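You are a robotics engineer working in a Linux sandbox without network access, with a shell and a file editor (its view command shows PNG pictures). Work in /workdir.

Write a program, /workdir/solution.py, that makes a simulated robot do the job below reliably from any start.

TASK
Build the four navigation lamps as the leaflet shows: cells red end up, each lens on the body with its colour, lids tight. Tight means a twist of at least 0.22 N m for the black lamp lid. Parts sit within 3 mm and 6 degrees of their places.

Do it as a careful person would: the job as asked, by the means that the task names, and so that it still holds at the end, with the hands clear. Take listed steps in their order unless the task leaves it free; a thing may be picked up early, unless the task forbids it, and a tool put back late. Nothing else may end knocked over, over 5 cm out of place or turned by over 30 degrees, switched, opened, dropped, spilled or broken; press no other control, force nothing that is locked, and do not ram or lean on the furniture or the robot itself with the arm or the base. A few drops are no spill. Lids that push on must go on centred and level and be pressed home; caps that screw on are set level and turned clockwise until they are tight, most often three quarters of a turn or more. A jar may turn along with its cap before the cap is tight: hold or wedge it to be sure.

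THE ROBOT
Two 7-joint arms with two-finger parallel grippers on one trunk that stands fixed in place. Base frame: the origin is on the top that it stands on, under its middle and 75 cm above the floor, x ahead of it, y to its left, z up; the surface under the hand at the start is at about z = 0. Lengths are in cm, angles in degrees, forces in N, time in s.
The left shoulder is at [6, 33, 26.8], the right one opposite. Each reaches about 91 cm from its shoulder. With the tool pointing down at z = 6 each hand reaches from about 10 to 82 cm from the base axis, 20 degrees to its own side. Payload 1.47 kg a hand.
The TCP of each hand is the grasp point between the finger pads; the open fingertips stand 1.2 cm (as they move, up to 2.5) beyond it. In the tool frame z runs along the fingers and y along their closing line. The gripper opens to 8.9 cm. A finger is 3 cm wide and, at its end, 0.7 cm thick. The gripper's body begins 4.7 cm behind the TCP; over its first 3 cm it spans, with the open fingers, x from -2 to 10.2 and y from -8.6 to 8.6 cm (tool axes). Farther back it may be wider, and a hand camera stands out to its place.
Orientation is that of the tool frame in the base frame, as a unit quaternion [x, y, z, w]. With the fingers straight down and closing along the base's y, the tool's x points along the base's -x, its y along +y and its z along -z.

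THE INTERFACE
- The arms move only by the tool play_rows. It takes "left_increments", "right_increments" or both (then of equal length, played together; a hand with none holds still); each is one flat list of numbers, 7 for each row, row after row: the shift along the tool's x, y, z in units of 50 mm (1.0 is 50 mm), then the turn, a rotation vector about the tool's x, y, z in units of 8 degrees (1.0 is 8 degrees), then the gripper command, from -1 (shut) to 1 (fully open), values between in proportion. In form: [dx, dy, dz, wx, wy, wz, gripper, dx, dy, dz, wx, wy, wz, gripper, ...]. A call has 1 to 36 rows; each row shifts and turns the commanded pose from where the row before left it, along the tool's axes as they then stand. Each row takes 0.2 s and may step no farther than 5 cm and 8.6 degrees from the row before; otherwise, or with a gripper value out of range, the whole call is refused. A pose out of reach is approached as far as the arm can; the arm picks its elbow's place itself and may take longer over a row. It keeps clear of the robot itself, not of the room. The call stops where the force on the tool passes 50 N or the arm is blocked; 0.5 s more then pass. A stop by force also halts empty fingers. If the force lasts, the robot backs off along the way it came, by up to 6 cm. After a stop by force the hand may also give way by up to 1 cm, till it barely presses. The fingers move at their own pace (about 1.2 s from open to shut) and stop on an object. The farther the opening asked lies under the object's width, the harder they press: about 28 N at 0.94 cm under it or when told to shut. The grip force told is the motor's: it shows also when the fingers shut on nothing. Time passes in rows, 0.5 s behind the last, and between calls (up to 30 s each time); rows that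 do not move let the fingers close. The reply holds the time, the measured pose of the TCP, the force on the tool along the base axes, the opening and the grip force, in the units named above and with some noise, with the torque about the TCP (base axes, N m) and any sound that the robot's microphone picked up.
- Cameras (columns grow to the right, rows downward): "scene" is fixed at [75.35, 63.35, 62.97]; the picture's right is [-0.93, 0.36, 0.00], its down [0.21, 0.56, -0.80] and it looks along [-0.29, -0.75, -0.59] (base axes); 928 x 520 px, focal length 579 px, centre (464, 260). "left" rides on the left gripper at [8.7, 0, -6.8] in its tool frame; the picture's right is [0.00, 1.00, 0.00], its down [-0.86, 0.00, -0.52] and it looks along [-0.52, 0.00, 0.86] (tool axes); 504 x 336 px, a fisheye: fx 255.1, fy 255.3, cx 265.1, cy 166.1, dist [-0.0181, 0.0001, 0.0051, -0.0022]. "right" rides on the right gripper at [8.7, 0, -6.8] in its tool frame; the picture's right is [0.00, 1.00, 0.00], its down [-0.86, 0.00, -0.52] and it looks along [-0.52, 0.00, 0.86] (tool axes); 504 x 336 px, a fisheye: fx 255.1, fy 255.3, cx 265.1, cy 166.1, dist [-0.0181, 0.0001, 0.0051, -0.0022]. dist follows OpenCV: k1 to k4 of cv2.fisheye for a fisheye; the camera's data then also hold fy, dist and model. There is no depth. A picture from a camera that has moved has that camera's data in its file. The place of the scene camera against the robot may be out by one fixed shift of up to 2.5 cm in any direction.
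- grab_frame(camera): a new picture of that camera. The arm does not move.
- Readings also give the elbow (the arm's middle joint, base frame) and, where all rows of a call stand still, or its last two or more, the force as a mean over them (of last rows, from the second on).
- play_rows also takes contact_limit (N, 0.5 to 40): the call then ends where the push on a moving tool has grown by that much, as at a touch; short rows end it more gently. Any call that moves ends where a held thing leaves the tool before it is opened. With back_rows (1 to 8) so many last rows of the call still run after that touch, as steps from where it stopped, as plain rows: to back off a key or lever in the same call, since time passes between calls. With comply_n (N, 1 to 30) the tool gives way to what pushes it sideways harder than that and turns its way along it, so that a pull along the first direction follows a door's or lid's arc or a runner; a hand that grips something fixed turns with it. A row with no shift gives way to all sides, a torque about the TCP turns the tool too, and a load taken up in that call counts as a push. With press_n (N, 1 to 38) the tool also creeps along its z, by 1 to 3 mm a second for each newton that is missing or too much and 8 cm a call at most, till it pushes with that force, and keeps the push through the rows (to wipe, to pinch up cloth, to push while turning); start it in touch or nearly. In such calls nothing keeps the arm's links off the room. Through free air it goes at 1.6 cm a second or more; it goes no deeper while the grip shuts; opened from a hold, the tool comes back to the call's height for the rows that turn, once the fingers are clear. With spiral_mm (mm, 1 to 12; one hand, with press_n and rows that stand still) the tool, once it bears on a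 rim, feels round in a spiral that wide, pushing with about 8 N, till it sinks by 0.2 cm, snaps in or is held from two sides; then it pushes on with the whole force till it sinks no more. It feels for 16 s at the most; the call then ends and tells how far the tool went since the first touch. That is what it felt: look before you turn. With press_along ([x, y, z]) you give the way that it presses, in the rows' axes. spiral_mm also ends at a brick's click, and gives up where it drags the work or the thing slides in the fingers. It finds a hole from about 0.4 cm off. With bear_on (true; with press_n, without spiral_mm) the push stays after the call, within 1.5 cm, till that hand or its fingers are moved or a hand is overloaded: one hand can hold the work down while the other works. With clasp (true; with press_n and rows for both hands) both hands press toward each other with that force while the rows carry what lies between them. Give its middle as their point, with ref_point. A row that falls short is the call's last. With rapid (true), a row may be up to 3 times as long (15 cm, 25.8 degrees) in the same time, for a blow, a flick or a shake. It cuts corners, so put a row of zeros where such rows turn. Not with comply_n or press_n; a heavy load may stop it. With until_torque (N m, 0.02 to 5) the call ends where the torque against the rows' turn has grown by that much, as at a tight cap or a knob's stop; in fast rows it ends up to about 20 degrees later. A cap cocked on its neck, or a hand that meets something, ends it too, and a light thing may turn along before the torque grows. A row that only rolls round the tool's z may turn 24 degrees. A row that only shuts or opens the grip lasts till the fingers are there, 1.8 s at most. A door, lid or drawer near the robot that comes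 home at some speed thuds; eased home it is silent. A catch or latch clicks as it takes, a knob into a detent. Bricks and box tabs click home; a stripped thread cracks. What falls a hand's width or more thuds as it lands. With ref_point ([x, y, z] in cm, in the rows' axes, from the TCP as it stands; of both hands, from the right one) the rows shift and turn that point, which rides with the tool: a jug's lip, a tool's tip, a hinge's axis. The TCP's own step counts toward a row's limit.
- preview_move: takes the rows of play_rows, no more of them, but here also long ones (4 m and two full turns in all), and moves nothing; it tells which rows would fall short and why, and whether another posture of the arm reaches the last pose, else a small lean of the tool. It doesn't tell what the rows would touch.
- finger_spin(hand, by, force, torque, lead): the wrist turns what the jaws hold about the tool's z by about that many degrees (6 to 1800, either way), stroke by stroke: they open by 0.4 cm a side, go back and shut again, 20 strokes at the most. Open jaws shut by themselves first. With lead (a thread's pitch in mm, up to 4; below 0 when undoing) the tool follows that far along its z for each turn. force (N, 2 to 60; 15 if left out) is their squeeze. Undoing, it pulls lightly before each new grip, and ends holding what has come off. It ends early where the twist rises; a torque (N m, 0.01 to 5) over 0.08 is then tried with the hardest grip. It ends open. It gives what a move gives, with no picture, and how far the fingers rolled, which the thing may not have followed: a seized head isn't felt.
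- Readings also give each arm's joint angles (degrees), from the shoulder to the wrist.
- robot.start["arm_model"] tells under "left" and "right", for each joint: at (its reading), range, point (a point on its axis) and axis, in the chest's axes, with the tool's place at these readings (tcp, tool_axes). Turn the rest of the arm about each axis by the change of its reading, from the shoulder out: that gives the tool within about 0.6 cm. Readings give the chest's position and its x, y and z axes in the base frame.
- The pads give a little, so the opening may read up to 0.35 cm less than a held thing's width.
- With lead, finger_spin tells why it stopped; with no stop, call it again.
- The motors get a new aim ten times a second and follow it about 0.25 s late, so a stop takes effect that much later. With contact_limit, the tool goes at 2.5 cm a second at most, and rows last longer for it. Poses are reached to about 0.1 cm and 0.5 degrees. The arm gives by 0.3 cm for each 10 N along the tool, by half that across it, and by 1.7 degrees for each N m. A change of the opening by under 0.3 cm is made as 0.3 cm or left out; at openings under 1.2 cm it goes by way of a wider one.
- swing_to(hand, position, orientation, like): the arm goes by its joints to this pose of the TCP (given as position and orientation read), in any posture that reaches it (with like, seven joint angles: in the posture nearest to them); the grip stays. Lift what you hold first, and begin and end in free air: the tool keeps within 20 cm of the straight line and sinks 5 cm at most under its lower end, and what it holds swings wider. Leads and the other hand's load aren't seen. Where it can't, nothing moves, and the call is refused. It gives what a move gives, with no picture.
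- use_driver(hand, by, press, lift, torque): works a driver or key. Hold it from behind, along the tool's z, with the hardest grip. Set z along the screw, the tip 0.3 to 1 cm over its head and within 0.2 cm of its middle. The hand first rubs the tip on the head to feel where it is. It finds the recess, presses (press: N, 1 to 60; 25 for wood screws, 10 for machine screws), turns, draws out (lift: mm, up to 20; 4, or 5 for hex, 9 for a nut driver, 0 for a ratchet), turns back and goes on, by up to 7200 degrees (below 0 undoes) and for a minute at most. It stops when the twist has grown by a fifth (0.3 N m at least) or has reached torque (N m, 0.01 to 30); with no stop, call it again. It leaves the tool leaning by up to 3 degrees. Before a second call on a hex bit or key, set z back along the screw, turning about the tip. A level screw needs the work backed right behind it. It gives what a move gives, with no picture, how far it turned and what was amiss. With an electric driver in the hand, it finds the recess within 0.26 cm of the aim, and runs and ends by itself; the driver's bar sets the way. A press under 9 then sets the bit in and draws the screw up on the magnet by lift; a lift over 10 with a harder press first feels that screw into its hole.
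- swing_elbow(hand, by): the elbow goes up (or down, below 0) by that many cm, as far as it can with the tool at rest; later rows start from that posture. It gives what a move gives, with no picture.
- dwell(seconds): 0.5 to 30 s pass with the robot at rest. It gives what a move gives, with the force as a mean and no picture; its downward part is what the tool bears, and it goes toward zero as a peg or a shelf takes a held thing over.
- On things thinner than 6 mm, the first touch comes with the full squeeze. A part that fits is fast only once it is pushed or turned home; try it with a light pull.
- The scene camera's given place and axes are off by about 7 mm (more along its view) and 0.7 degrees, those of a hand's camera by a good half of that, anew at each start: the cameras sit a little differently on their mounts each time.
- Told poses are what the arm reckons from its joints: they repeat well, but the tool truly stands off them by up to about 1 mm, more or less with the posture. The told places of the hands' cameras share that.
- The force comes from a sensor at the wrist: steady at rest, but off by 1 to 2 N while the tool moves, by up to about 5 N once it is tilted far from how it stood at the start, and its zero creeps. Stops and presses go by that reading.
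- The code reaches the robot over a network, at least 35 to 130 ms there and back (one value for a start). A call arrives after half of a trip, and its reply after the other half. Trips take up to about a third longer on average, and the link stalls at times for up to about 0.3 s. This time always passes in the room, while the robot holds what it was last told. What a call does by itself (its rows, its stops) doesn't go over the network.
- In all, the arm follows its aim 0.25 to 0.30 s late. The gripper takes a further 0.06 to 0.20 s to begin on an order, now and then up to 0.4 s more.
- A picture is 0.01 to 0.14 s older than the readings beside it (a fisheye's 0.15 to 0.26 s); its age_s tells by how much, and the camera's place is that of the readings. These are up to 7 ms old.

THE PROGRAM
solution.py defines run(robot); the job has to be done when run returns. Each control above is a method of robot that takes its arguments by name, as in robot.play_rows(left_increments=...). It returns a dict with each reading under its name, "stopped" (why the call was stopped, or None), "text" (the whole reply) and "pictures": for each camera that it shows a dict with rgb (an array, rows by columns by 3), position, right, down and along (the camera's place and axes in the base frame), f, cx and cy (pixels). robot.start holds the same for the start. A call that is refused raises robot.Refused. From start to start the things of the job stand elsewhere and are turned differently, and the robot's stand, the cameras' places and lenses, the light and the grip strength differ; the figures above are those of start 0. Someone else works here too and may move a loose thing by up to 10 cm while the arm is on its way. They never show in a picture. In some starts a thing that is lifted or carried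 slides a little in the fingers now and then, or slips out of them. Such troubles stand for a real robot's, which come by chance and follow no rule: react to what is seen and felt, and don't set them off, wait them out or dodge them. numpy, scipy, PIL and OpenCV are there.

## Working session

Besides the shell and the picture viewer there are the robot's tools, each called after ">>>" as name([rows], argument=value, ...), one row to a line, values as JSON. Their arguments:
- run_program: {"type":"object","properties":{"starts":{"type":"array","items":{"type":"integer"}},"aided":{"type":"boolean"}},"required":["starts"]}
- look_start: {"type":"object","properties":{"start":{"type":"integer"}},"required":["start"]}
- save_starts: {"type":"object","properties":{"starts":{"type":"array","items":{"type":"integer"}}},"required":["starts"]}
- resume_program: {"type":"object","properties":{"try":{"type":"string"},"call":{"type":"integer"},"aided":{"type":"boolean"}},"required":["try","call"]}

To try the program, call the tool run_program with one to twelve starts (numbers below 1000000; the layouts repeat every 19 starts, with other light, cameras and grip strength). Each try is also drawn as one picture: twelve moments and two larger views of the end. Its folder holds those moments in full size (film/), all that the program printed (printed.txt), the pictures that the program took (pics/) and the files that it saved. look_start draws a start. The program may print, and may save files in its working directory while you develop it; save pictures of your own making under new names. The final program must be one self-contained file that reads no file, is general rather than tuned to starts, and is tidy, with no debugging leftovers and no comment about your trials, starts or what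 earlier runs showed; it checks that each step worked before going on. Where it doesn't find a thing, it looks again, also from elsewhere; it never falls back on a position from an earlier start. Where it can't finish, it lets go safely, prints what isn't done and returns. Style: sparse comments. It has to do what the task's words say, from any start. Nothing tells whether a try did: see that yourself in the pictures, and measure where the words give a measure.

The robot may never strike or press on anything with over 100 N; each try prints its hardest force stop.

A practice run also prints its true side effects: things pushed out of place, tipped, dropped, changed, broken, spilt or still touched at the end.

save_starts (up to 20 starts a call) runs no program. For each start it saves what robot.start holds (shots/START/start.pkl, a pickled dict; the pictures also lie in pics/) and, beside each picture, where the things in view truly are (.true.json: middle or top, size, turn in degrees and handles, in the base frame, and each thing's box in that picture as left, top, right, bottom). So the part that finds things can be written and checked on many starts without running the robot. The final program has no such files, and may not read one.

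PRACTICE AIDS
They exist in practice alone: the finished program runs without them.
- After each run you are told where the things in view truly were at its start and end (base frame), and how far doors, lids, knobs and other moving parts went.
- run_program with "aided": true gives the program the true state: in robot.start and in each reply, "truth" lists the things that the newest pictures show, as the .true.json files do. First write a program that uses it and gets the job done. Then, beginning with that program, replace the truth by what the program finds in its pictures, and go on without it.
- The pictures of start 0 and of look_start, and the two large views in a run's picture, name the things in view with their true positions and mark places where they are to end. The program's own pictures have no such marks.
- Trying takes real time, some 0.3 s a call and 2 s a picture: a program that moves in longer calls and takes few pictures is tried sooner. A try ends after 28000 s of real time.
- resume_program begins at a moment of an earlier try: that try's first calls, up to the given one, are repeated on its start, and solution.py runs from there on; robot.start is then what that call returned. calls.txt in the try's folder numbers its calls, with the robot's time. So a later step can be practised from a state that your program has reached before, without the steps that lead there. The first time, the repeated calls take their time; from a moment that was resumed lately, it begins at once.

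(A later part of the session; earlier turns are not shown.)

```bash
cd /workdir && cat src/e_job.py src/z_dev.py
```

```text
# ---------------------------------------------------------------- the job

# Viewpoints of the left hand (x, y, z, yaw, pitch); the right hand takes their mirror images.
SURVEY = ((38, 42, 26, 180, 0), (34, 32, 26, 110, 10), (54, 42, 25, -100, 10), (64, 32, 23, 180, 10),
          (58, 20, 25, 90, 10), (44, 18, 25, 60, 0), (50, 6, 24, 170, 0))
LID_TORQUE = 0.36


class GiveUp(Exception):
    pass


class Job:
    def __init__(self, robot):
        self.robot = robot
        self.arms = [Arm(robot, "right"), Arm(robot, "left")]
        self.bench = Bench([arm.shoulder for arm in self.arms])
        self.rack = self.bench.rack
        self.tight = set()

    # ---- getting about

    def use(self, arm):
        """The arm at work is the first of the two; the other one waits at its own side."""
        if arm is not self.arms[0]:
            self.park(self.arms[0])
            self.arms.reverse()

    def park(self, arm):
        self.travel(arm, arm.facing((40, 43 * arm.sign, 26)), rest=0)

    def route(self, arm, goal):
        """Waypoints up, across and down that keep the hand and its load above all on the way."""
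        relief, points = Relief(self.bench, self.bench.solids()), hand_points(round(max(arm.opening, arm.width), 1))
        if arm.held:
            points = np.concatenate([points, arm.held.rims()])
        start, end = cruising(arm.aim, arm.held), cruising(goal, arm.held)
        for _ in range(3):
            across = arm.path([start, end], 2.5)[len(arm.path([start], 2.5)) - 1:]
            lack = max(relief.depth(pose, points)[-1] for pose in across) + 0.5
            if lack <= 0:
                break
            start, end = (at_height(p, max(p.at[2], min(start.at[2], end.at[2]) + lack + 1.0)) for p in (start, end))
        return [start] * (2 if start.at[2] > arm.aim.at[2] + 0.5 else 0) + [end] * (2 if end.at[2] > goal.at[2] + 0.5 else 0) + [goal]

    def travel(self, arm, goal, rest=2):
        arm.raise_elbow()
        return arm.go(*self.route(arm, goal), rest=rest)

    def view(self, arm, pose):
        self.travel(arm, pose)
        return arm.look()

    # ---- finding things

    def sweep(self, arm, twist=0):
        self.use(arm)
        arm.opening = WIDE
        return [self.view(arm, pointing_down((x, y * arm.sign, z), (yaw + twist) * arm.sign, pitch))
                for x, y, z, yaw, pitch in SURVEY]

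    def calibrate(self, arm, shots):
        """Finds the rack, and on it the camera's colour cast and the error of its mount."""
        if self.rack.search(shots, known=self.rack.colours[0] is not None) < 0.4:
            return []
        close = [self.view(arm, arm.facing(self.rack.origin + z * UP, bearing * arm.sign, pitch))
                 for bearing, z, pitch in ((110, 15.5, 0), (35, 17, 20), (-35, 16, -15), (-110, 15.5, 0))]
        self.rack.balance(close)
        if self.rack.fit(close + shots[-1:], (8, 6, 4, 3, 2, 1.5, 1.5), calibrate=True) < 0.7:
            arm.camera.__init__()
            return []
        self.rack.read_colours(close)
        return close

    def survey(self):
        self.park(self.arms[1])
        shots = []
        for arm in list(self.arms):
            for twist in (0, 25, -10):
                wide = self.sweep(arm, twist)
                close = self.calibrate(arm, wide)
                if close:
                    break
            else:
                raise GiveUp("the rack was not found")
            shots += wide + close
        self.bench.map_ground(shots)
        self.bench.spot_wanted(shots)
        self.bench.map_holder(shots)

    def look_round(self, arm, point):
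        """Pictures of a place from three sides."""
        self.use(arm)
        arm.opening = WIDE
        point = np.array([np.clip(point[0], 34, 66), np.clip(point[1], -48, 48), 22.0])
        while arm.stretch(Pose(point, DOWN)) > 1 and np.linalg.norm(point - arm.shoulder) > 40:
            point -= unit(point - arm.shoulder) * (1, 1, 0)
        first = np.sign(arm.bearing(arm.aim)) or 1
        poses = [arm.facing(point, bearing * first) for bearing in (110, 0, -110)]
        return [self.view(arm, shifted(pose, 2.0 * pose.axes[:, 0])) for pose in poses]

    def search_near(self, arm, point):
        shots = self.look_round(arm, point)
        if np.linalg.norm((point - self.rack.origin)[:2]) < 16:
            self.find_rack(arm, shots)
        self.bench.forget_gone(shots)
        self.bench.spot_wanted(shots, np.linalg.norm(GRID[..., :2] - point[:2], axis=-1) < 24)

    def search_all(self, twist):
        shots = [shot for arm in list(self.arms) for shot in self.sweep(arm, twist)]
        self.bench.forget_gone(shots)
        self.bench.spot_wanted(shots)

    def sight_rack(self, shots, reaches=(4, 2.5, 1.5, 1.5)):
        before = self.rack.origin, self.rack.yaw
        if self.rack.fit(shots, reaches) > 0.62:
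            return True
        self.rack.origin, self.rack.yaw = before
        return False

    def find_rack(self, arm, shots):
        before = self.rack.origin, self.rack.yaw
        for attempt in range(3):
            if self.sight_rack(shots):
                return
            if self.rack.search(shots, known=True) > 0.3 and self.sight_rack(shots, (8, 6, 4, 3, 2, 1.5)):
                return
            self.rack.origin, self.rack.yaw = before
            shots = shots[-3:] + [self.view(arm, arm.facing(before[0] * (1, 1, 0) + (-4, 0, 24 + attempt), bearing))
                                  for bearing in (-90 + 20 * attempt, 20 * attempt, 90)]
        raise GiveUp("the rack was lost from sight")

    # ---- handling

    def refine(self, part, shots):
        """The part's pose from fresh pictures, or None if it isn't there."""
        solids = self.bench.solids(part)
        new, agree = fit_part(part, shots, solids, fine=(3.0, 2.0, 1.5, 1.5), shift=0.3, tilt=5.0)
        if agree < 0.6 and len(shots) > 1:
            new, agree = locate(part, shots, solids)
        if agree < 0.45 or min(likeness(new, [shot], solids)[0] for shot in shots) < 0.25:
            return None
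        if angle(new.axis, UP) < 2.5:
            new = fit_part(new.moved(new.centre, UP), shots, solids, fine=(1.5, 1.5), tilt=0.01)[0]
        part.centre, part.axis = new.centre, new.axis
        return part

    def take(self, grasp):
        """Looks at the part from two sides, then grips it and lifts it; tells whether it is in the hand."""
        arm, part, pose, arm.opening = grasp
        planned = replace(part)
        side = -np.sign(arm.bearing(pose) - arm.bearing(arm.aim)) or 1
        side *= 1 if abs(arm.bearing(pose) + 70 * side) < 125 else -1
        over = cruising(Pose(part.centre, DOWN)).at
        aside = arm.facing(over, arm.bearing(pose) + 70 * side)
        if arm.stretch(aside) > 3.5:
            aside = cruising(Pose(pose.at, turn(pose.axes[:, 2], -50 * side) @ pose.axes))
        shots = [self.view(arm, aside)]
        gone = self.bench.forget_gone(shots)
        if gone:
            self.search_near(arm, gone[0].centre)
            return False
        back = shifted(pose, (frame_of(part)[1][2] + 4.0 - pose.at[2] + 2.5) * UP)
        shots.append(self.view(arm, back))
        if not self.refine(part, shots):
            self.lose(arm, part)
            return False
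        if np.linalg.norm(part.centre - planned.centre) > 0.6 or angle(part.axis, planned.axis) > 9:
            return False
        tilt = tipping(planned.axis, part.axis)
        pose = Pose(part.centre + tilt @ (pose.at - planned.centre), tilt @ pose.axes)
        arm.go(shifted(pose, (part.shape.bite + 1.3) * UP))
        arm.go(pose, step=0.5, rest=2, contact_limit=4)
        if arm.pose.at[2] > pose.at[2] + 0.45:
            self.mark_obstacle(arm, part)
            arm.go(back)
            return False
        shots.append(arm.look())
        before = part.centre
        if not self.refine(part, shots) or np.linalg.norm(part.centre - before) > 0.35:
            arm.go(back)
            self.lose(arm, part)
            return False
        arm.grip(0.0)
        if abs(arm.width - 2 * part.radius) > 0.3:
            arm.grip(grasp.opening)
            arm.go(back)
            self.lose(arm, part)
            return False
        held = part.to_tool(arm.pose)
        arm.held = held.moved(held.centre * (1, 0, 1), held.axis * (1, 0, 1))
        self.bench.parts.remove(part)
        arm.go(shifted(arm.aim, 2.5 * UP), step=1.5)
        return self.still_held(arm)

    def mark_obstacle(self, arm, part):
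        """Something under a finger stopped the hand: later grasps keep away from there."""
        for side in (-1, 1):
            tip = arm.pose.at + arm.pose.axes @ (0, side * (arm.width / 2 + 0.4), fingertip(arm.width))
            self.bench.bumps.append(column(tip, 0.3, 0.0, tip[2]))

    def lose(self, arm, part):
        self.bench.parts.remove(part)
        self.search_near(arm, part.centre)

    def still_held(self, arm):
        if arm.width > 2 * arm.held.radius - 0.5 and not (arm.stopped and "left the" in arm.stopped):
            return True
        where, arm.held = arm.pose.at, None
        arm.opening = 0.0
        arm.go(cruising(arm.aim))
        self.search_near(arm, where)
        return False

    def check_hold(self, arm, shot):
        """Measures how the load sits in the fingers; tells whether it has moved there."""
        was, shot.load = shot.load, None
        solids, frame = self.bench.solids(), arm.pose.axes
        now, agree = fit_part(was, [shot], solids, (), (2.0, 1.5, 1.5), (0.03, 0.05, 0.04), (0.3, 0.4, 0.3), frame)
        free, better = max((fit_part(was.moved(was.centre + drop * frame[:, 2]), [shot], solids, coarse, (3.0, 2.0, 1.5, 1.5),
                                     (0.5, 0.05, 0.5), (1.0, 15.0, 1.0), frame)
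                            for drop, coarse in ((0.0, ()), (0.3, (12, 8, 5, 3)))), key=lambda fit: fit[1])
        slid = better > agree + 0.12
        shot.load = free if slid else now
        arm.held = shot.load.to_tool(arm.pose)
        return slid

    def let_go(self, arm, rise):
        arm.grip(2 * arm.held.radius + 1.3)
        part, arm.held = arm.held.to_world(arm.pose), None
        arm.go(shifted(arm.aim, rise * UP), step=2.5, rest=2)
        return part

    def set_down(self, arm, seat):
        """Puts the load on a free spot, from where it can be taken anew."""
        places = itertools.islice(resting_places(self.bench, arm, self.arms, seat), 0, 60, 3)
        pose = next((p for p in places if arm.reaches(cruising(arm.aim, arm.held), cruising(p, arm.held), p)), None)
        if pose is None:
            raise GiveUp(f"there was no place for the {arm.held.name}")
        foot, yaw = arm.held.to_world(pose), swing_and_yaw(pose.axes)[1]
        foot = foot.centre - foot.drop * UP
        self.travel(arm, shifted(pose, 2.0 * UP))
        if not self.still_held(arm):
            return
        if self.check_hold(arm, arm.look()):
            pose = holding(arm.held, foot, yaw)
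            arm.go(shifted(pose, 2.0 * UP))
        arm.go(shifted(pose, 0.6 * UP), step=1.5)
        arm.go(shifted(pose, -0.4 * UP), step=0.2, contact_limit=2.5)
        part = self.let_go(arm, 4.0)
        self.bench.parts.append(part)

    def push_home(self, arm, pose):
        """Lowers the load into its seat; gives how far it stayed above that pose."""
        shape = arm.held.shape
        above = shifted(pose, (shape.entry - shape.seat + 0.7) * UP)
        arm.go(above, step=2.0, rest=2)
        miss = (above.at - arm.pose.at) * (1, 1, 0)
        pose = shifted(pose, miss * (np.linalg.norm(miss) > 0.04))
        arm.go(shifted(pose, (shape.entry - shape.seat + 0.4) * UP), shifted(pose, -0.2 * UP), step=0.35, contact_limit=5)
        return arm.pose.at[2] - pose.at[2]

    def feel_home(self, arm, pose):
        """Searches for the seat by touch; gives how far the load then stays above that pose."""
        down = [float(v) for v in -UP @ arm.aim.axes]
        arm.play([arm.row()] * 3, press_n=7, spiral_mm=4, press_along=down)
        return arm.pose.at[2] - pose.at[2]

    def insert(self, arm, seat):
        """Puts the load into its seat; the load stays in the hand if that can't be done from this grip."""
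        kind = seat[0]
        for attempt in range(4):
            yaw = next((y for y in itertools.islice(seatings(self.bench, arm, seat), 3)
                        for pose in [holding(arm.held, seat_point(self.rack, seat), y)]
                        if arm.reaches(cruising(arm.aim, arm.held), cruising(pose, arm.held), pose)), None)
            if yaw is None:
                return
            self.travel(arm, cruising(holding(arm.held, seat_point(self.rack, seat), yaw), arm.held))
            if not self.still_held(arm):
                return
            shot = arm.look()
            slid = self.check_hold(arm, shot)
            if not self.sight_rack([shot]):
                self.find_rack(arm, [shot])
                continue
            if slid and attempt < 3:
                continue
            pose = holding(arm.held, seat_point(self.rack, seat), self.rack.yaw + 180 * round((yaw - self.rack.yaw) / 180)
                           if kind == "cell" else yaw)
            arm.go(cruising(pose, arm.held))
            short, allowed = self.push_home(arm, pose), {"lens": 0.22, "lid": 0.8}.get(kind, 0.8)
            if short > allowed and self.still_held(arm):
                short = self.feel_home(arm, pose)
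            if not arm.held or not self.still_held(arm):
                return
            if short <= allowed:
                break
            arm.go(cruising(arm.aim, arm.held), step=2.0)
        else:
            return
        if kind == "lid":
            self.screw(arm, seat)
        part = self.let_go(arm, 4.0)
        self.confirm(arm, seat, part)

    def screw(self, arm, seat):
        """Turns the lid down in long strokes, then tightens it."""
        free, turned = 2 * arm.held.radius + 1.0, 0.0
        for stroke in range(3):
            rows = int((arm.bearing(arm.pose) + 150) / 24)
            axis = [float(v) for v in (self.rack.spot(seat[1]) - arm.pose.at) * (1, 1, 0) @ arm.pose.axes]
            start = arm.bearing(arm.pose)
            arm.play([arm.row(spin=(0, 0, 24))] * rows, press_n=2.5, until_torque=0.3)
            turned += start - arm.bearing(arm.pose)
            early = arm.stopped
            arm.grip(free)
            height = seat_point(self.rack, seat)[2] + arm.held.height / 2 + arm.held.centre[2] + max(0.3 - turned / 3600, 0)
            arm.go(Pose(self.rack.spot(seat[1]) * (1, 1, 0) + height * UP, tipping(arm.aim.axes[:, 2], -UP) @ arm.aim.axes))
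            back = (140 if stroke < 2 and not early else 70) - arm.bearing(arm.pose)
            rows = int(abs(back) / 23) + 1
            aim = Pose(arm.aim.at, turn(UP, back) @ arm.aim.axes)
            arm.play([arm.row(spin=(0, 0, -back / rows))] * rows, aim)
            if early or stroke == 2:
                break
            arm.grip(0.0)
        for attempt in range(2):
            arm.read(self.robot.finger_spin(hand=arm.side, by=1200 - turned + 300, force=30, torque=LID_TORQUE, lead=1.0))
            turned += arm.reply["fingers rolled"]
            if "torque" in arm.reply["text"].split("stopped")[-1][:80]:
                self.tight.add(seat)
                break

    def confirm(self, arm, seat, part):
        """Checks in a picture that the part sits in its seat."""
        shot = arm.look()
        self.rack.filled[seat] = part.colour
        self.sight_rack([shot])
        want = self.rack.seated(seat)
        solids = [s for s in self.rack.solids(seat) if s.radius < 0.5 or seat[0] == "cell" or np.linalg.norm((s.centre - want.centre)[:2]) > 2]
        got, agree = fit_part(want, [shot], solids, fine=(3.0, 2.0, 1.5), shift=0.3, tilt=3.0)
        self.checked = (got.centre - want.centre, angle(got.axis, UP), agree, likeness(got, [shot], solids))

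    def fill(self, seat):
        kind, lamp, _ = seat
        colour = self.rack.colours[lamp] if kind == "lens" else None
        searches = 0
        for _ in range(14):
            parts = [part for part in self.bench.parts if part.kind == kind and colour in (None, part.colour)]
            if not parts:
                if searches == 2:
                    return
                self.search_all(20 * searches)
                searches += 1
                continue
            for _, grasp in itertools.islice(grasps(self.bench, self.arms, parts, seat), 12):
                self.use(grasp.arm)
                if grasp.arm.reaches(cruising(grasp.arm.aim), cruising(grasp.pose), grasp.pose):
                    break
            else:
                return
            arm = grasp.arm
            if self.take(grasp):
                self.insert(arm, seat)
                if arm.held:
                    self.set_down(arm, seat)
            if seat in self.rack.filled:
                return

    def seats(self, kind):
        """The seats for a kind of part, those farthest from these parts first."""
        places = [part.centre for part in self.bench.parts if part.kind == kind] or [self.rack.origin]
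        arm = min(self.arms, key=lambda a: np.linalg.norm(a.shoulder - np.mean(places, 0)))
        seats = [(kind, lamp, side) for lamp in range(4) for side in ((-1, 1) if kind == "cell" else (0,))]
        return sorted(seats, key=lambda seat: -np.linalg.norm(self.rack.spot(*seat[1:]) - arm.shoulder))

    def build(self):
        self.survey()
        for kind in SHAPES:
            for seat in self.seats(kind):
                self.fill(seat)
                if seat not in self.rack.filled:
                    raise GiveUp(f"a {kind} could not be fitted")


def run(robot):
    job = Job(robot)
    try:
        job.build()
    except GiveUp as reason:
        print("Not done:", reason)
    job.park(job.arms[0])


import pickle, time, traceback
LOG, NOTES = [], []
def note(*a):
    NOTES.append(' '.join(np.array2string(x, precision=2, suppress_small=True) if isinstance(x, np.ndarray) else ('%.2f' % x if isinstance(x, (float, np.floating)) else str(x)) for x in a))
def brief(x):
    if isinstance(x, Part): return '%s%s/%s' % (x.name, np.round(x.centre, 2).tolist(), np.round(x.axis, 3).tolist())
    if isinstance(x, Arm): return x.side
    if isinstance(x, Pose): return 'P%s y%.0f l%.0f' % (np.round(x.at, 2).tolist(), swing_and_yaw(x.axes)[1], angle(x.axes[:, 2], -UP))
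    if isinstance(x, Shot): return 'shot%d' % x.n
    if isinstance(x, (list, tuple)): return '(' + ' '.join(brief(y) for y in x) + ')'
    if isinstance(x, (float, np.floating)): return '%.2f' % x
    if isinstance(x, np.ndarray): return str(np.round(x, 2).tolist())
    return str(x)
CALLS = [0]; DEPTH = [0]; PHASE = ['']
def traced(cls, name):
    f = getattr(cls, name)
    def g(self, *a, **k):
        note(' ' * DEPTH[0] + '>' + name, brief(a)); DEPTH[0] += 1; old = PHASE[0]; PHASE[0] = name
        try: r = f(self, *a, **k)
        finally: DEPTH[0] -= 1; PHASE[0] = old
        if r is not None: note(' ' * DEPTH[0] + '<' + name, brief(r))
        if name == 'confirm' and hasattr(self, 'checked'): note(' ' * DEPTH[0] + ' checked', brief(self.checked))
        if name in ('survey', 'search_near', 'search_all'): note('parts', brief(self.bench.parts), 'wanted', self.bench.wanted())
        return r
    setattr(cls, name, g)
for n in 'survey search_near search_all find_rack refine take mark_obstacle lose check_hold set_down push_home feel_home insert screw confirm fill'.split():
    if hasattr(Job, n): traced(Job, n)
_fit = fit_part
def fit_part(part, shots, *a, **k):
    r = _fit(part, shots, *a, **k)
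    if PHASE[0] in ('check_hold', 'refine', 'confirm'):
        P = shots[-1].pose
        note(' ' * DEPTH[0] + 'fit', brief(r[0].to_tool(P)) if PHASE[0] == 'check_hold' else brief(r[0]), r[1])
    return r
_rfit = Rack.fit
def rfit(self, *a, **k):
    r = _rfit(self, *a, **k); note(' ' * DEPTH[0] + 'rack', self.origin, self.yaw, r); return r
Rack.fit = rfit
_read = Arm.read
def read(self, reply, aim=None):
    r = _read(self, reply, aim)
    note(' ' * DEPTH[0] + '#%d' % CALLS[0], self.side[0], 't%.0f' % reply['time_s'], brief(self.pose), 'err', None if aim is None else self.pose.at - aim.at, 'w', self.width, 'F', self.force, 'el%.0f' % reply[self.side + '_elbow'][2], self.stopped or '',
         [l for l in reply['text'].split('\n') if l and not l.startswith(('left', 'right', 'chest', 'time', 'stopped', 'truth'))] or '')
    return r
Arm.read = read
_look = Arm.look
def look(self):
    s = _look(self); s.n = len(LOG); c = self.camera; job = JOB[0]
    pic = dict(rgb=s.raw.astype(np.uint8), position=s.told, right=s.told_axes[:, 0], down=s.told_axes[:, 1], along=s.told_axes[:, 2], f=s.focal[0], fy=s.focal[1], cx=s.middle[0], cy=s.middle[1], dist=s.dist[:4][::-1])
    pic['rgb'] = CALLS[0]
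    tup = lambda p: p and (p.kind, p.colour, p.centre.copy(), p.axis.copy())
    LOG.append(dict(side=self.side, tag=PHASE[0], pic=pic, pose=tuple(self.pose), w=self.width, truth=TRUTH[0], cam=(c.shift, c.twist, c.gains), held=tup(self.held),
                    rack=(job.rack.origin, job.rack.yaw, list(job.rack.colours), dict(job.rack.filled)), parts=[tup(p) for p in job.bench.parts]))
    note(' ' * DEPTH[0] + '#%d' % CALLS[0], 'shot%d' % s.n)
    return s
Arm.look = look
JOB, TRUTH = [None], [None]
_init = Job.__init__
def init(self, robot): JOB[0] = self; _init(self, robot)
Job.__init__ = init
class Counting:
    def __init__(s, r): s.r = r; s.start = r.start; s.Refused = r.Refused
    def __getattr__(s, n):
        f = getattr(s.r, n)
        def g(**k):
            CALLS[0] += 1
            try: r = f(**k)
            except s.Refused as e: note('REFUSED', n, e); raise
            if n == 'grab_frame': TRUTH[0] = r.get('truth')
            if n == 'preview_move' and 'every row is in reach' not in r: note('preview', r['text'][:200])
            return r
        return g
_run = run
def run(robot):
    try: _run(Counting(robot))
    except Exception: traceback.print_exc(); note(traceback.format_exc())
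    open('notes.txt', 'w').write('\n'.join(NOTES) + '\n'); pickle.dump(LOG, open('log.pkl', 'wb')); np.save('ground.npy', JOB[0].bench.ground)
    T = '\n'.join(NOTES)
    print('filled', len(JOB[0].rack.filled), 'tight', len(JOB[0].tight), {n: T.count('>' + n) for n in 'take search_near search_all find_rack mark_obstacle set_down push_home feel_home'.split()}, 'cpu %.0f' % time.process_time())
```

>>> run_program(starts=[0,1,2], aided=true)

```text
start 0: the program ran to its end; ended at 911 s after 556 calls; force stops 0; side effects: none; picture: runs/014_start0/film.png
truly, at the start (base frame, cm): lamp rack middle [49.6, -6.2, 5.5], turned -179.0 degrees; blue cell middle [55.0, -41.5, 3.4], turned 90.0 degrees; blue cell middle [55.0, -36.5, 3.4], turned 90.0 degrees; blue cell middle [55.0, -31.5, 3.4], turned 90.0 degrees; blue cell middle [55.0, -26.5, 3.4], turned 90.0 degrees; blue cell middle [50.0, -41.5, 3.4], turned 90.0 degrees; blue cell middle [50.0, -36.5, 3.4], turned 90.0 degrees; blue cell middle [50.0, -31.5, 3.4], turned 90.0 degrees; blue cell middle [50.0, -26.5, 3.4], turned 90.0 degrees; white led ring middle [44.2, -39.0, 1.6], turned 90.0 degrees; white led ring middle [44.3, -23.5, 1.6], turned -142.0 degrees; white led ring middle [33.5, -27.7, 1.2], turned 97.0 degrees; white led ring middle [36.2, -21.0, 1.2], turned 167.0 degrees; yellow lens middle [46.5, 20.0, 3.2], turned 90.0 degrees; white lens middle [27.7, 25.8, 2.3], turned -89.0 degrees; red lens middle [38.0, 20.0, 3.2], turned 90.0 degrees
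truly, at the end (base frame, cm): lamp rack middle [49.6, -6.2, 5.5], turned -179.0 degrees; yellow lens middle [55.7, -11.6, 7.5], turned 60.0 degrees; white lens middle [43.7, -11.7, 7.5], turned -134.0 degrees; red lens middle [55.5, -1.6, 7.5], turned 60.0 degrees; green lens middle [43.6, -1.8, 7.5], turned 90.0 degrees; black lamp lid middle [43.7, -11.8, 10.7], turned 142.0 degrees; black lamp lid middle [55.5, -1.6, 10.7], turned 169.0 degrees; black lamp lid middle [55.7, -11.6, 10.7], turned -81.0 degrees; black lamp lid middle [43.5, -1.8, 10.7], turned 173.0 degrees; used spark plug middle [37.6, 59.5, 4.5], turned 0.0 degrees; cell board middle [47.5, -34.0, 1.3], turned 90.0 degrees; used spark plug middle [34.0, 59.5, 4.5], turned 0.0 degrees; spark plug block middle [37.6, 59.5, 1.5], turned 0.0 degrees; lens board middle [47.5, 20.0, 0.5], turned 90.0 degrees; plug tester hood middle [13.2, 70.0, 12.7], turned to -0.0 degrees (shut 0.0, open 100.0); spark plug tester test key middle [21.6, 72.2, 5.0], slid to -0.0 (shut 0.0, open 0.2)
truly, parts that move: plug tester hood turns from 0 (shut) to 100 (open) degrees: -0 at the start, -0 to -0 on the way, -0 at the end; spark plug tester test key slides from 0 (shut) to 2 (open) mm: -0 at the start, -0 to -0 on the way, -0 at the end
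filled 20 tight 4 {'take': 24, 'search_near': 3, 'search_all': 0, 'find_rack': 0, 'mark_obstacle': 1, 'set_down': 0, 'push_home': 20, 'feel_home': 0} cpu 19

start 1: the program ran to its end; ended at 859 s after 536 calls; force stops 0; side effects: none; picture: runs/014_start1/film.png
truly, at the start (base frame, cm): lamp rack middle [58.2, 2.8, 5.5], turned 94.0 degrees; blue cell middle [60.0, -31.5, 3.4], turned 90.0 degrees; blue cell middle [60.0, -26.5, 3.4], turned 90.0 degrees; blue cell middle [60.0, -21.5, 3.4], turned 90.0 degrees; blue cell middle [62.9, -13.2, 3.4], turned -131.0 degrees; blue cell middle [55.0, -31.5, 3.4], turned 90.0 degrees; blue cell middle [55.0, -26.5, 3.4], turned 90.0 degrees; blue cell middle [55.0, -21.5, 3.4], turned 90.0 degrees; blue cell middle [49.0, -13.0, 3.4], turned 95.0 degrees; white led ring middle [49.2, -29.0, 1.6], turned 90.0 degrees; white led ring middle [49.2, -19.0, 1.6], turned 90.0 degrees; white led ring middle [34.6, -24.7, 0.7], turned -30.0 degrees; white led ring middle [42.7, -19.0, 1.6], turned 90.0 degrees; yellow lens middle [51.5, 30.0, 3.2], turned 90.0 degrees; white lens middle [41.0, 21.3, 3.2], turned -6.0 degrees; red lens middle [34.4, 28.9, 2.3], turned -98.0 degrees
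truly, at the end (base frame, cm): lamp rack middle [58.1, 2.7, 5.5], turned 94.0 degrees; white led ring middle [63.6, -10.4, 1.8], turned -171.0 degrees; yellow lens middle [53.0, -3.6, 7.5], turned 60.0 degrees; white lens middle [52.2, 8.4, 7.5], turned -21.0 degrees; red lens middle [63.0, -2.9, 7.5], turned -161.0 degrees; green lens middle [62.1, 9.0, 7.5], turned 160.0 degrees; black lamp lid middle [53.0, -3.6, 10.7], turned 160.0 degrees; black lamp lid middle [63.0, -2.9, 10.7], turned 152.0 degrees; black lamp lid middle [52.2, 8.3, 10.7], turned 0.0 degrees; black lamp lid middle [62.2, 9.0, 10.7], turned 170.0 degrees; lens board middle [52.5, 30.0, 0.5], turned 90.0 degrees; cell board middle [52.5, -24.0, 1.3], turned 90.0 degrees; spark plug block middle [42.6, 69.5, 1.5], turned 0.0 degrees
filled 20 tight 4 {'take': 21, 'search_near': 0, 'search_all': 0, 'find_rack': 0, 'mark_obstacle': 0, 'set_down': 1, 'push_home': 21, 'feel_home': 2} cpu 17

start 2: the program ran to its end; ended at 840 s after 523 calls; force stops 0; side effects: none; picture: runs/014_start2/film.png
truly, at the start (base frame, cm): lamp rack middle [55.0, -3.2, 5.5], turned 89.0 degrees; blue cell middle [60.0, -36.5, 3.4], turned 90.0 degrees; blue cell middle [60.0, -31.5, 3.4], turned 90.0 degrees; blue cell middle [60.0, -26.5, 3.4], turned 90.0 degrees; blue cell middle [60.0, -21.5, 3.4], turned 90.0 degrees; blue cell middle [55.0, -36.5, 3.4], turned 90.0 degrees; blue cell middle [55.0, -31.5, 3.4], turned 90.0 degrees; blue cell middle [55.0, -26.5, 3.4], turned 90.0 degrees; blue cell middle [55.0, -21.5, 3.4], turned 90.0 degrees; white led ring middle [49.2, -34.0, 1.6], turned 90.0 degrees; white led ring middle [49.2, -24.0, 1.6], turned 90.0 degrees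; white led ring middle [33.4, -40.1, 0.7], turned -14.0 degrees; white led ring middle [38.4, -18.5, 1.2], turned -23.0 degrees; yellow lens middle [51.5, 25.0, 3.2], turned 90.0 degrees; white lens middle [43.0, 16.2, 3.2], turned 90.0 degrees; red lens middle [43.0, 25.0, 3.2], turned 90.0 degrees
truly, at the end (base frame, cm): lamp rack middle [55.0, -3.2, 5.5], turned 89.0 degrees; yellow lens middle [49.4, -9.1, 7.5], turned 60.0 degrees; white lens middle [49.6, 2.9, 7.5], turned 93.0 degrees; red lens middle [59.4, -9.3, 7.5], turned 61.0 degrees; green lens middle [59.6, 2.6, 7.5], turned -106.0 degrees; black lamp lid middle [49.4, -9.1, 10.7], turned 171.0 degrees; black lamp lid middle [49.6, 2.9, 10.7], turned 161.0 degrees; black lamp lid middle [59.4, -9.3, 10.7], turned 133.0 degrees; black lamp lid middle [59.6, 2.6, 10.7], turned -177.0 degrees; used spark plug middle [39.0, 64.5, 4.5], turned 0.0 degrees; cell board middle [52.5, -29.0, 1.3], turned 90.0 degrees; spark plug block middle [42.6, 64.5, 1.5], turned 0.0 degrees; lens board middle [52.5, 25.0, 0.5], turned 90.0 degrees; plug tester hood middle [18.2, 75.0, 12.7], turned to -0.0 degrees (shut 0.0, open 100.0); spark plug tester test key middle [26.6, 77.2, 5.0], slid to -0.0 (shut 0.0, open 0.2); spark plug tester middle [20.5, 75.0, 6.8], turned 90.0 degrees
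truly, parts that move: plug tester hood turns from 0 (shut) to 100 (open) degrees: -0 at the start, -0 to -0 on the way, -0 at the end; spark plug tester test key slides from 0 (shut) to 2 (open) mm: -0 at the start, -0 to -0 on the way, -0 at the end
filled 20 tight 4 {'take': 20, 'search_near': 0, 'search_all': 0, 'find_rack': 0, 'mark_obstacle': 0, 'set_down': 0, 'push_home': 20, 'feel_home': 1} cpu 17
```

View /workdir/runs/014_start1/film.png

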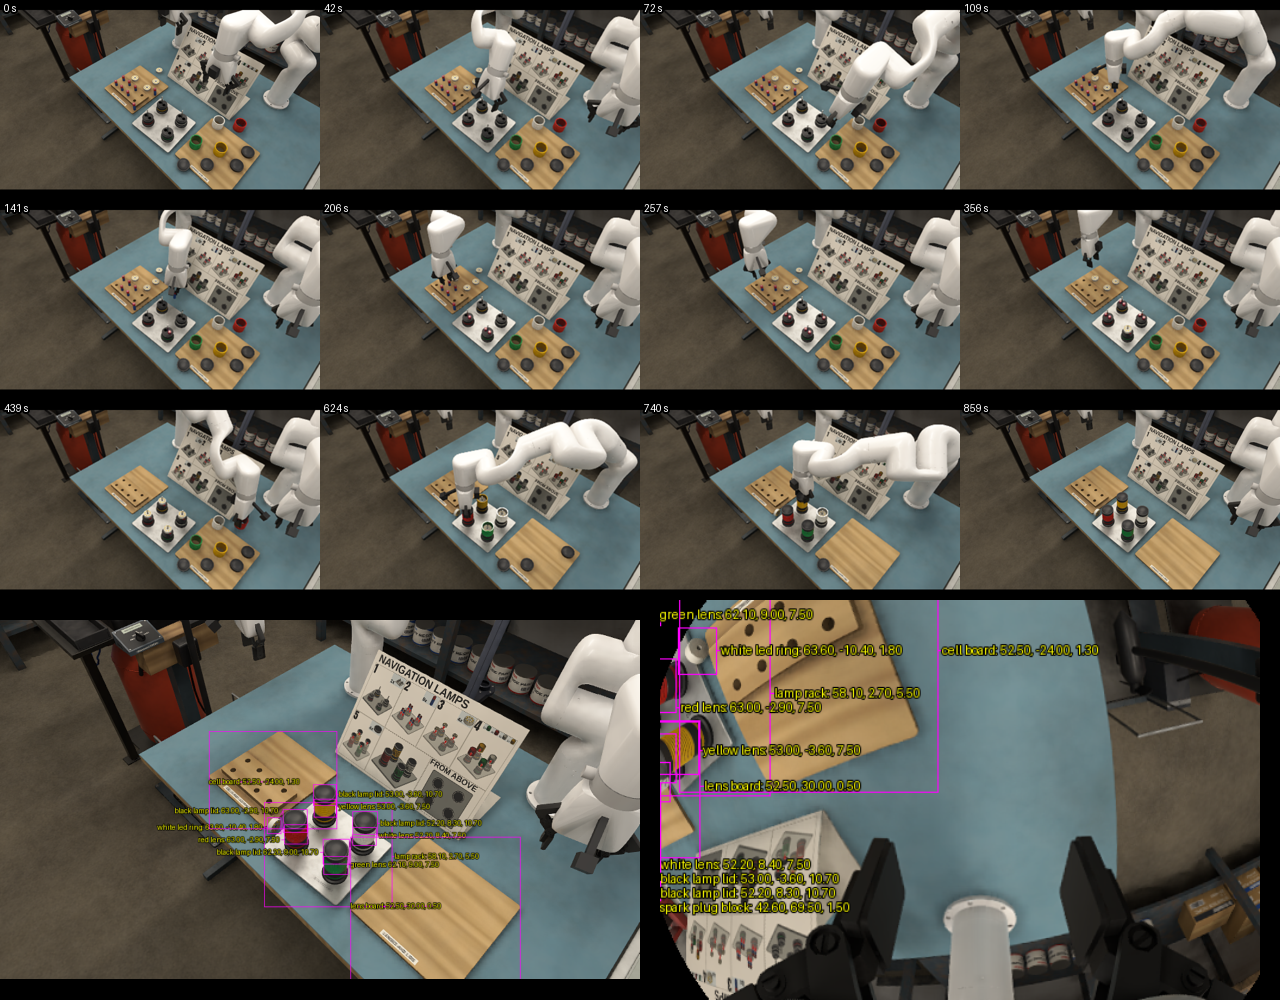

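```bash
cd /workdir && for s in 0 1 2; do echo == $s; grep -E "checked|<push_home|<feel_home|<check_hold True|>search_near|mark_obst|>set_down|>lose|REFUSED|preview|>fill" runs/014_start$s/notes.txt | tr -s ' ' | cut -c1-150 | paste -sd' ' | sed 's/>fill/\n>fill/g'; done
```

```text
== 0

>fill ((cell 3 1))  <push_home -0.06  checked ([0.04, 0.01, -0.01] 0.70 0.57 (0.00 0)) 
>fill ((cell 3 -1))  <push_home -0.04  checked ([0.04, -0.03, -0.01] 0.08 0.91 (0.00 0)) 
>fill ((cell 2 1))  >search_near (right [33.59, -27.72, 1.25])  <push_home 0.03  checked ([-0.02, -0.01, 0.02] 0.62 0.76 (0.00 0)) 
>fill ((cell 2 -1))  <push_home -0.02  checked ([0.17, -0.0, 0.09] 0.15 0.71 (0.00 0)) 
>fill ((cell 1 1))  <push_home -0.04  checked ([0.1, -0.03, -0.05] 0.31 0.43 (0.00 0)) 
>fill ((cell 1 -1))  <push_home 0.03  checked ([0.06, 0.03, -0.03] 0.32 0.73 (0.00 0)) 
>fill ((cell 0 1))  <check_hold True  <push_home 0.13  checked ([0.12, -0.01, 0.08] 0.63 0.76 (0.00 0)) 
>fill ((cell 0 -1))  <check_hold True  <push_home 0.15  checked ([0.07, -0.04, -0.02] 0.31 0.73 (0.00 0)) 
>fill ((ring 3 0))  >lose (right ring[44.4, -23.48, 1.6]/[0.004, 0.006, 1.0])  >search_near (right [44.4, -23.48, 1.6])  <push_home -0.05  checked ([0.04, 0.04, -0.03] 0.62 0.77 (0.75 1)) 
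>fill ((ring 2 0))  <push_home 0.04  checked ([0.1, 0.03, 0.12] 0.57 0.81 (0.81 1)) 
>fill ((ring 1 0))  >search_near (right [36.39, -20.29, 6.0])  >mark_obstacle (right ring[35.96, -19.04, 0.63]/[0.0, 0.0, 1.0])  <push_home 0.01  checked ([0.07, 0.05, 0.03] 0.29 0.85 (0.91 1)) 
>fill ((ring 0 0))  <push_home 0.02  checked ([0.09, -0.01, 0.1] 0.63 0.81 (0.85 1)) 
>fill ((lens 2 0))  <push_home -0.06  checked ([0.08, 0.07, -0.01] 0.42 0.90 (0.98 1)) 
>fill ((lens 3 0))  <push_home -0.05  checked ([-0.02, 0.03, -0.05] 0.16 0.86 (0.97 1)) 
>fill ((lens 0 0))  <push_home -0.02  checked ([0.08, 0.08, 0.04] 0.42 0.94 (0.75 1)) 
>fill ((lens 1 0))  <push_home -0.05  checked ([0.09, 0.06, -0.01] 0.31 0.81 (0.81 1)) 
>fill ((lid 2 0))  <check_hold True  <push_home 0.34  checked ([0.0, 0.0, 0.03] 0.11 0.96 (0.92 1)) 
>fill ((lid 3 0))  <check_hold True  <push_home 0.28  checked ([0.01, 0.01, -0.03] 0.41 0.98 (0.88 1)) 
>fill ((lid 0 0))  <push_home 0.33  checked ([0.03, 0.02, -0.04] 0.60 0.94 (0.91 1)) 
>fill ((lid 1 0))  <check_hold True  <push_home 0.24  checked ([0.05, 0.01, -0.04] 1.30 0.96 (0.90 1))
== 1

>fill ((cell 2 1))  <push_home -0.01  checked ([-0.0, -0.05, -0.06] 0.24 0.67 (0.00 0)) 
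>fill ((cell 2 -1))  >set_down (right (cell 2 -1))  <push_home -0.00  checked ([-0.03, -0.13, 0.09] 0.85 0.88 (0.00 0)) 
>fill ((cell 0 1))  <push_home 0.60  checked ([0.03, 0.06, -0.07] 0.34 0.55 (0.00 0)) 
>fill ((cell 0 -1))  <check_hold True  <push_home 0.11  checked ([0.03, -0.02, -0.03] 0.50 0.67 (0.00 0)) 
>fill ((cell 3 1))  <check_hold True  <push_home 0.18  checked ([0.03, 0.03, -0.07] 0.46 0.62 (0.76 1)) 
>fill ((cell 3 -1))  <push_home 0.07  checked ([-0.02, 0.13, 0.09] 0.17 0.78 (0.00 0)) 
>fill ((cell 1 1))  <push_home -0.01  checked ([0.06, 0.02, -0.01] 0.58 0.51 (0.00 0)) 
>fill ((cell 1 -1))  <push_home -0.02  checked ([0.04, 0.05, -0.03] 0.13 0.58 (0.00 0)) 
>fill ((ring 2 0))  <check_hold True  <push_home -0.00  checked ([0.04, -0.07, 0.06] 0.24 0.85 (0.94 1)) 
>fill ((ring 0 0))  <check_hold True  <push_home -0.04  checked ([0.06, 0.06, 0.04] 0.57 0.73 (0.87 1)) 
>fill ((ring 3 0))  <push_home 0.11  checked ([0.07, 0.02, 0.08] 0.80 0.86 (0.86 1)) 
>fill ((ring 1 0))  <push_home 0.01  checked ([0.12, 0.02, 0.15] 0.73 0.78 (0.98 1)) 
>fill ((lens 0 0))  <push_home 0.40  <feel_home 0.37  <check_hold True  <push_home -0.03  checked ([-0.0, 0.03, -0.04] 0.09 0.88 (1.00 1)) 
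>fill ((lens 2 0))  <push_home -0.06  checked ([-0.03, -0.04, -0.02] 0.34 0.90 (1.00 1)) 
>fill ((lens 1 0))  <push_home -0.01  checked ([0.02, 0.01, 0.01] 0.29 0.94 (1.00 1)) 
>fill ((lens 3 0))  <push_home 0.00  checked ([0.01, 0.03, 0.06] 0.34 0.94 (0.87 1)) 
>fill ((lid 0 0))  <push_home 0.41  checked ([-0.0, 0.01, 0.0] 0.18 0.91 (0.77 1)) 
>fill ((lid 2 0))  <push_home 0.43  checked ([-0.0, -0.01, 0.01] 0.13 0.91 (0.79 1)) 
>fill ((lid 1 0))  <push_home 1.12  <feel_home 0.36  checked ([0.06, -0.03, 0.0] 0.63 0.96 (0.97 1)) 
>fill ((lid 3 0))  <push_home 0.39  checked ([0.02, 0.01, 0.08] 0.52 0.98 (0.95 1))
== 2

>fill ((cell 2 1))  <push_home -0.02  checked ([-0.0, 0.05, -0.01] 0.31 0.57 (0.00 0)) 
>fill ((cell 2 -1))  <check_hold True  <push_home 1.10  <feel_home 0.20  checked ([-0.04, 0.06, 0.05] 0.39 0.75 (0.00 0)) 
>fill ((cell 0 1))  <push_home 0.04  checked ([0.02, 0.05, -0.01] 0.41 0.43 (0.00 0)) 
>fill ((cell 0 -1))  <push_home 0.02  checked ([0.04, 0.03, -0.01] 0.78 0.62 (0.00 0)) 
>fill ((cell 3 1))  <check_hold True  <push_home 0.10  checked ([0.0, 0.05, -0.08] 0.21 0.54 (0.00 0)) 
>fill ((cell 3 -1))  <check_hold True  <push_home 0.21  checked ([0.01, 0.15, 0.06] 0.37 0.71 (0.00 0)) 
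>fill ((cell 1 1))  <check_hold True  <push_home 0.14  checked ([-0.04, 0.05, -0.08] 0.59 0.55 (0.00 0)) 
>fill ((cell 1 -1))  <check_hold True  <push_home 0.12  checked ([0.04, 0.05, 0.04] 0.25 0.59 (0.00 0)) 
>fill ((ring 2 0))  <push_home -0.09  checked ([0.07, 0.01, 0.02] 1.23 0.75 (0.76 1)) 
>fill ((ring 0 0))  <push_home 0.05  checked ([0.14, -0.0, 0.2] 0.57 0.78 (0.79 1)) 
>fill ((ring 3 0))  <push_home -0.07  checked ([0.0, 0.07, 0.01] 0.39 0.85 (0.86 1)) 
>fill ((ring 1 0))  <check_hold True  <push_home -0.03  checked ([0.13, 0.07, 0.12] 0.48 0.89 (0.87 1)) 
>fill ((lens 0 0))  <push_home 0.02  checked ([0.04, 0.06, 0.01] 0.05 0.88 (0.99 1)) 
>fill ((lens 2 0))  <push_home -0.06  checked ([0.03, -0.01, -0.0] 0.25 0.82 (0.84 1)) 
>fill ((lens 1 0))  <push_home -0.01  checked ([0.09, -0.02, 0.03] 0.23 0.80 (0.90 1)) 
>fill ((lens 3 0))  <push_home 0.04  checked ([0.01, -0.05, 0.07] 0.15 0.88 (0.81 1)) 
>fill ((lid 0 0))  <check_hold True  <push_home 0.29  checked ([-0.03, 0.01, 0.02] 1.06 0.94 (0.84 1)) 
>fill ((lid 2 0))  <push_home 0.35  checked ([0.03, 0.06, 0.03] 0.32 0.96 (0.97 1)) 
>fill ((lid 1 0))  <push_home 0.37  checked ([0.05, 0.03, 0.03] 0.40 0.94 (0.95 1)) 
>fill ((lid 3 0))  <push_home 0.39  checked ([0.03, 0.04, 0.02] 0.41 0.98 (0.93 1))
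```

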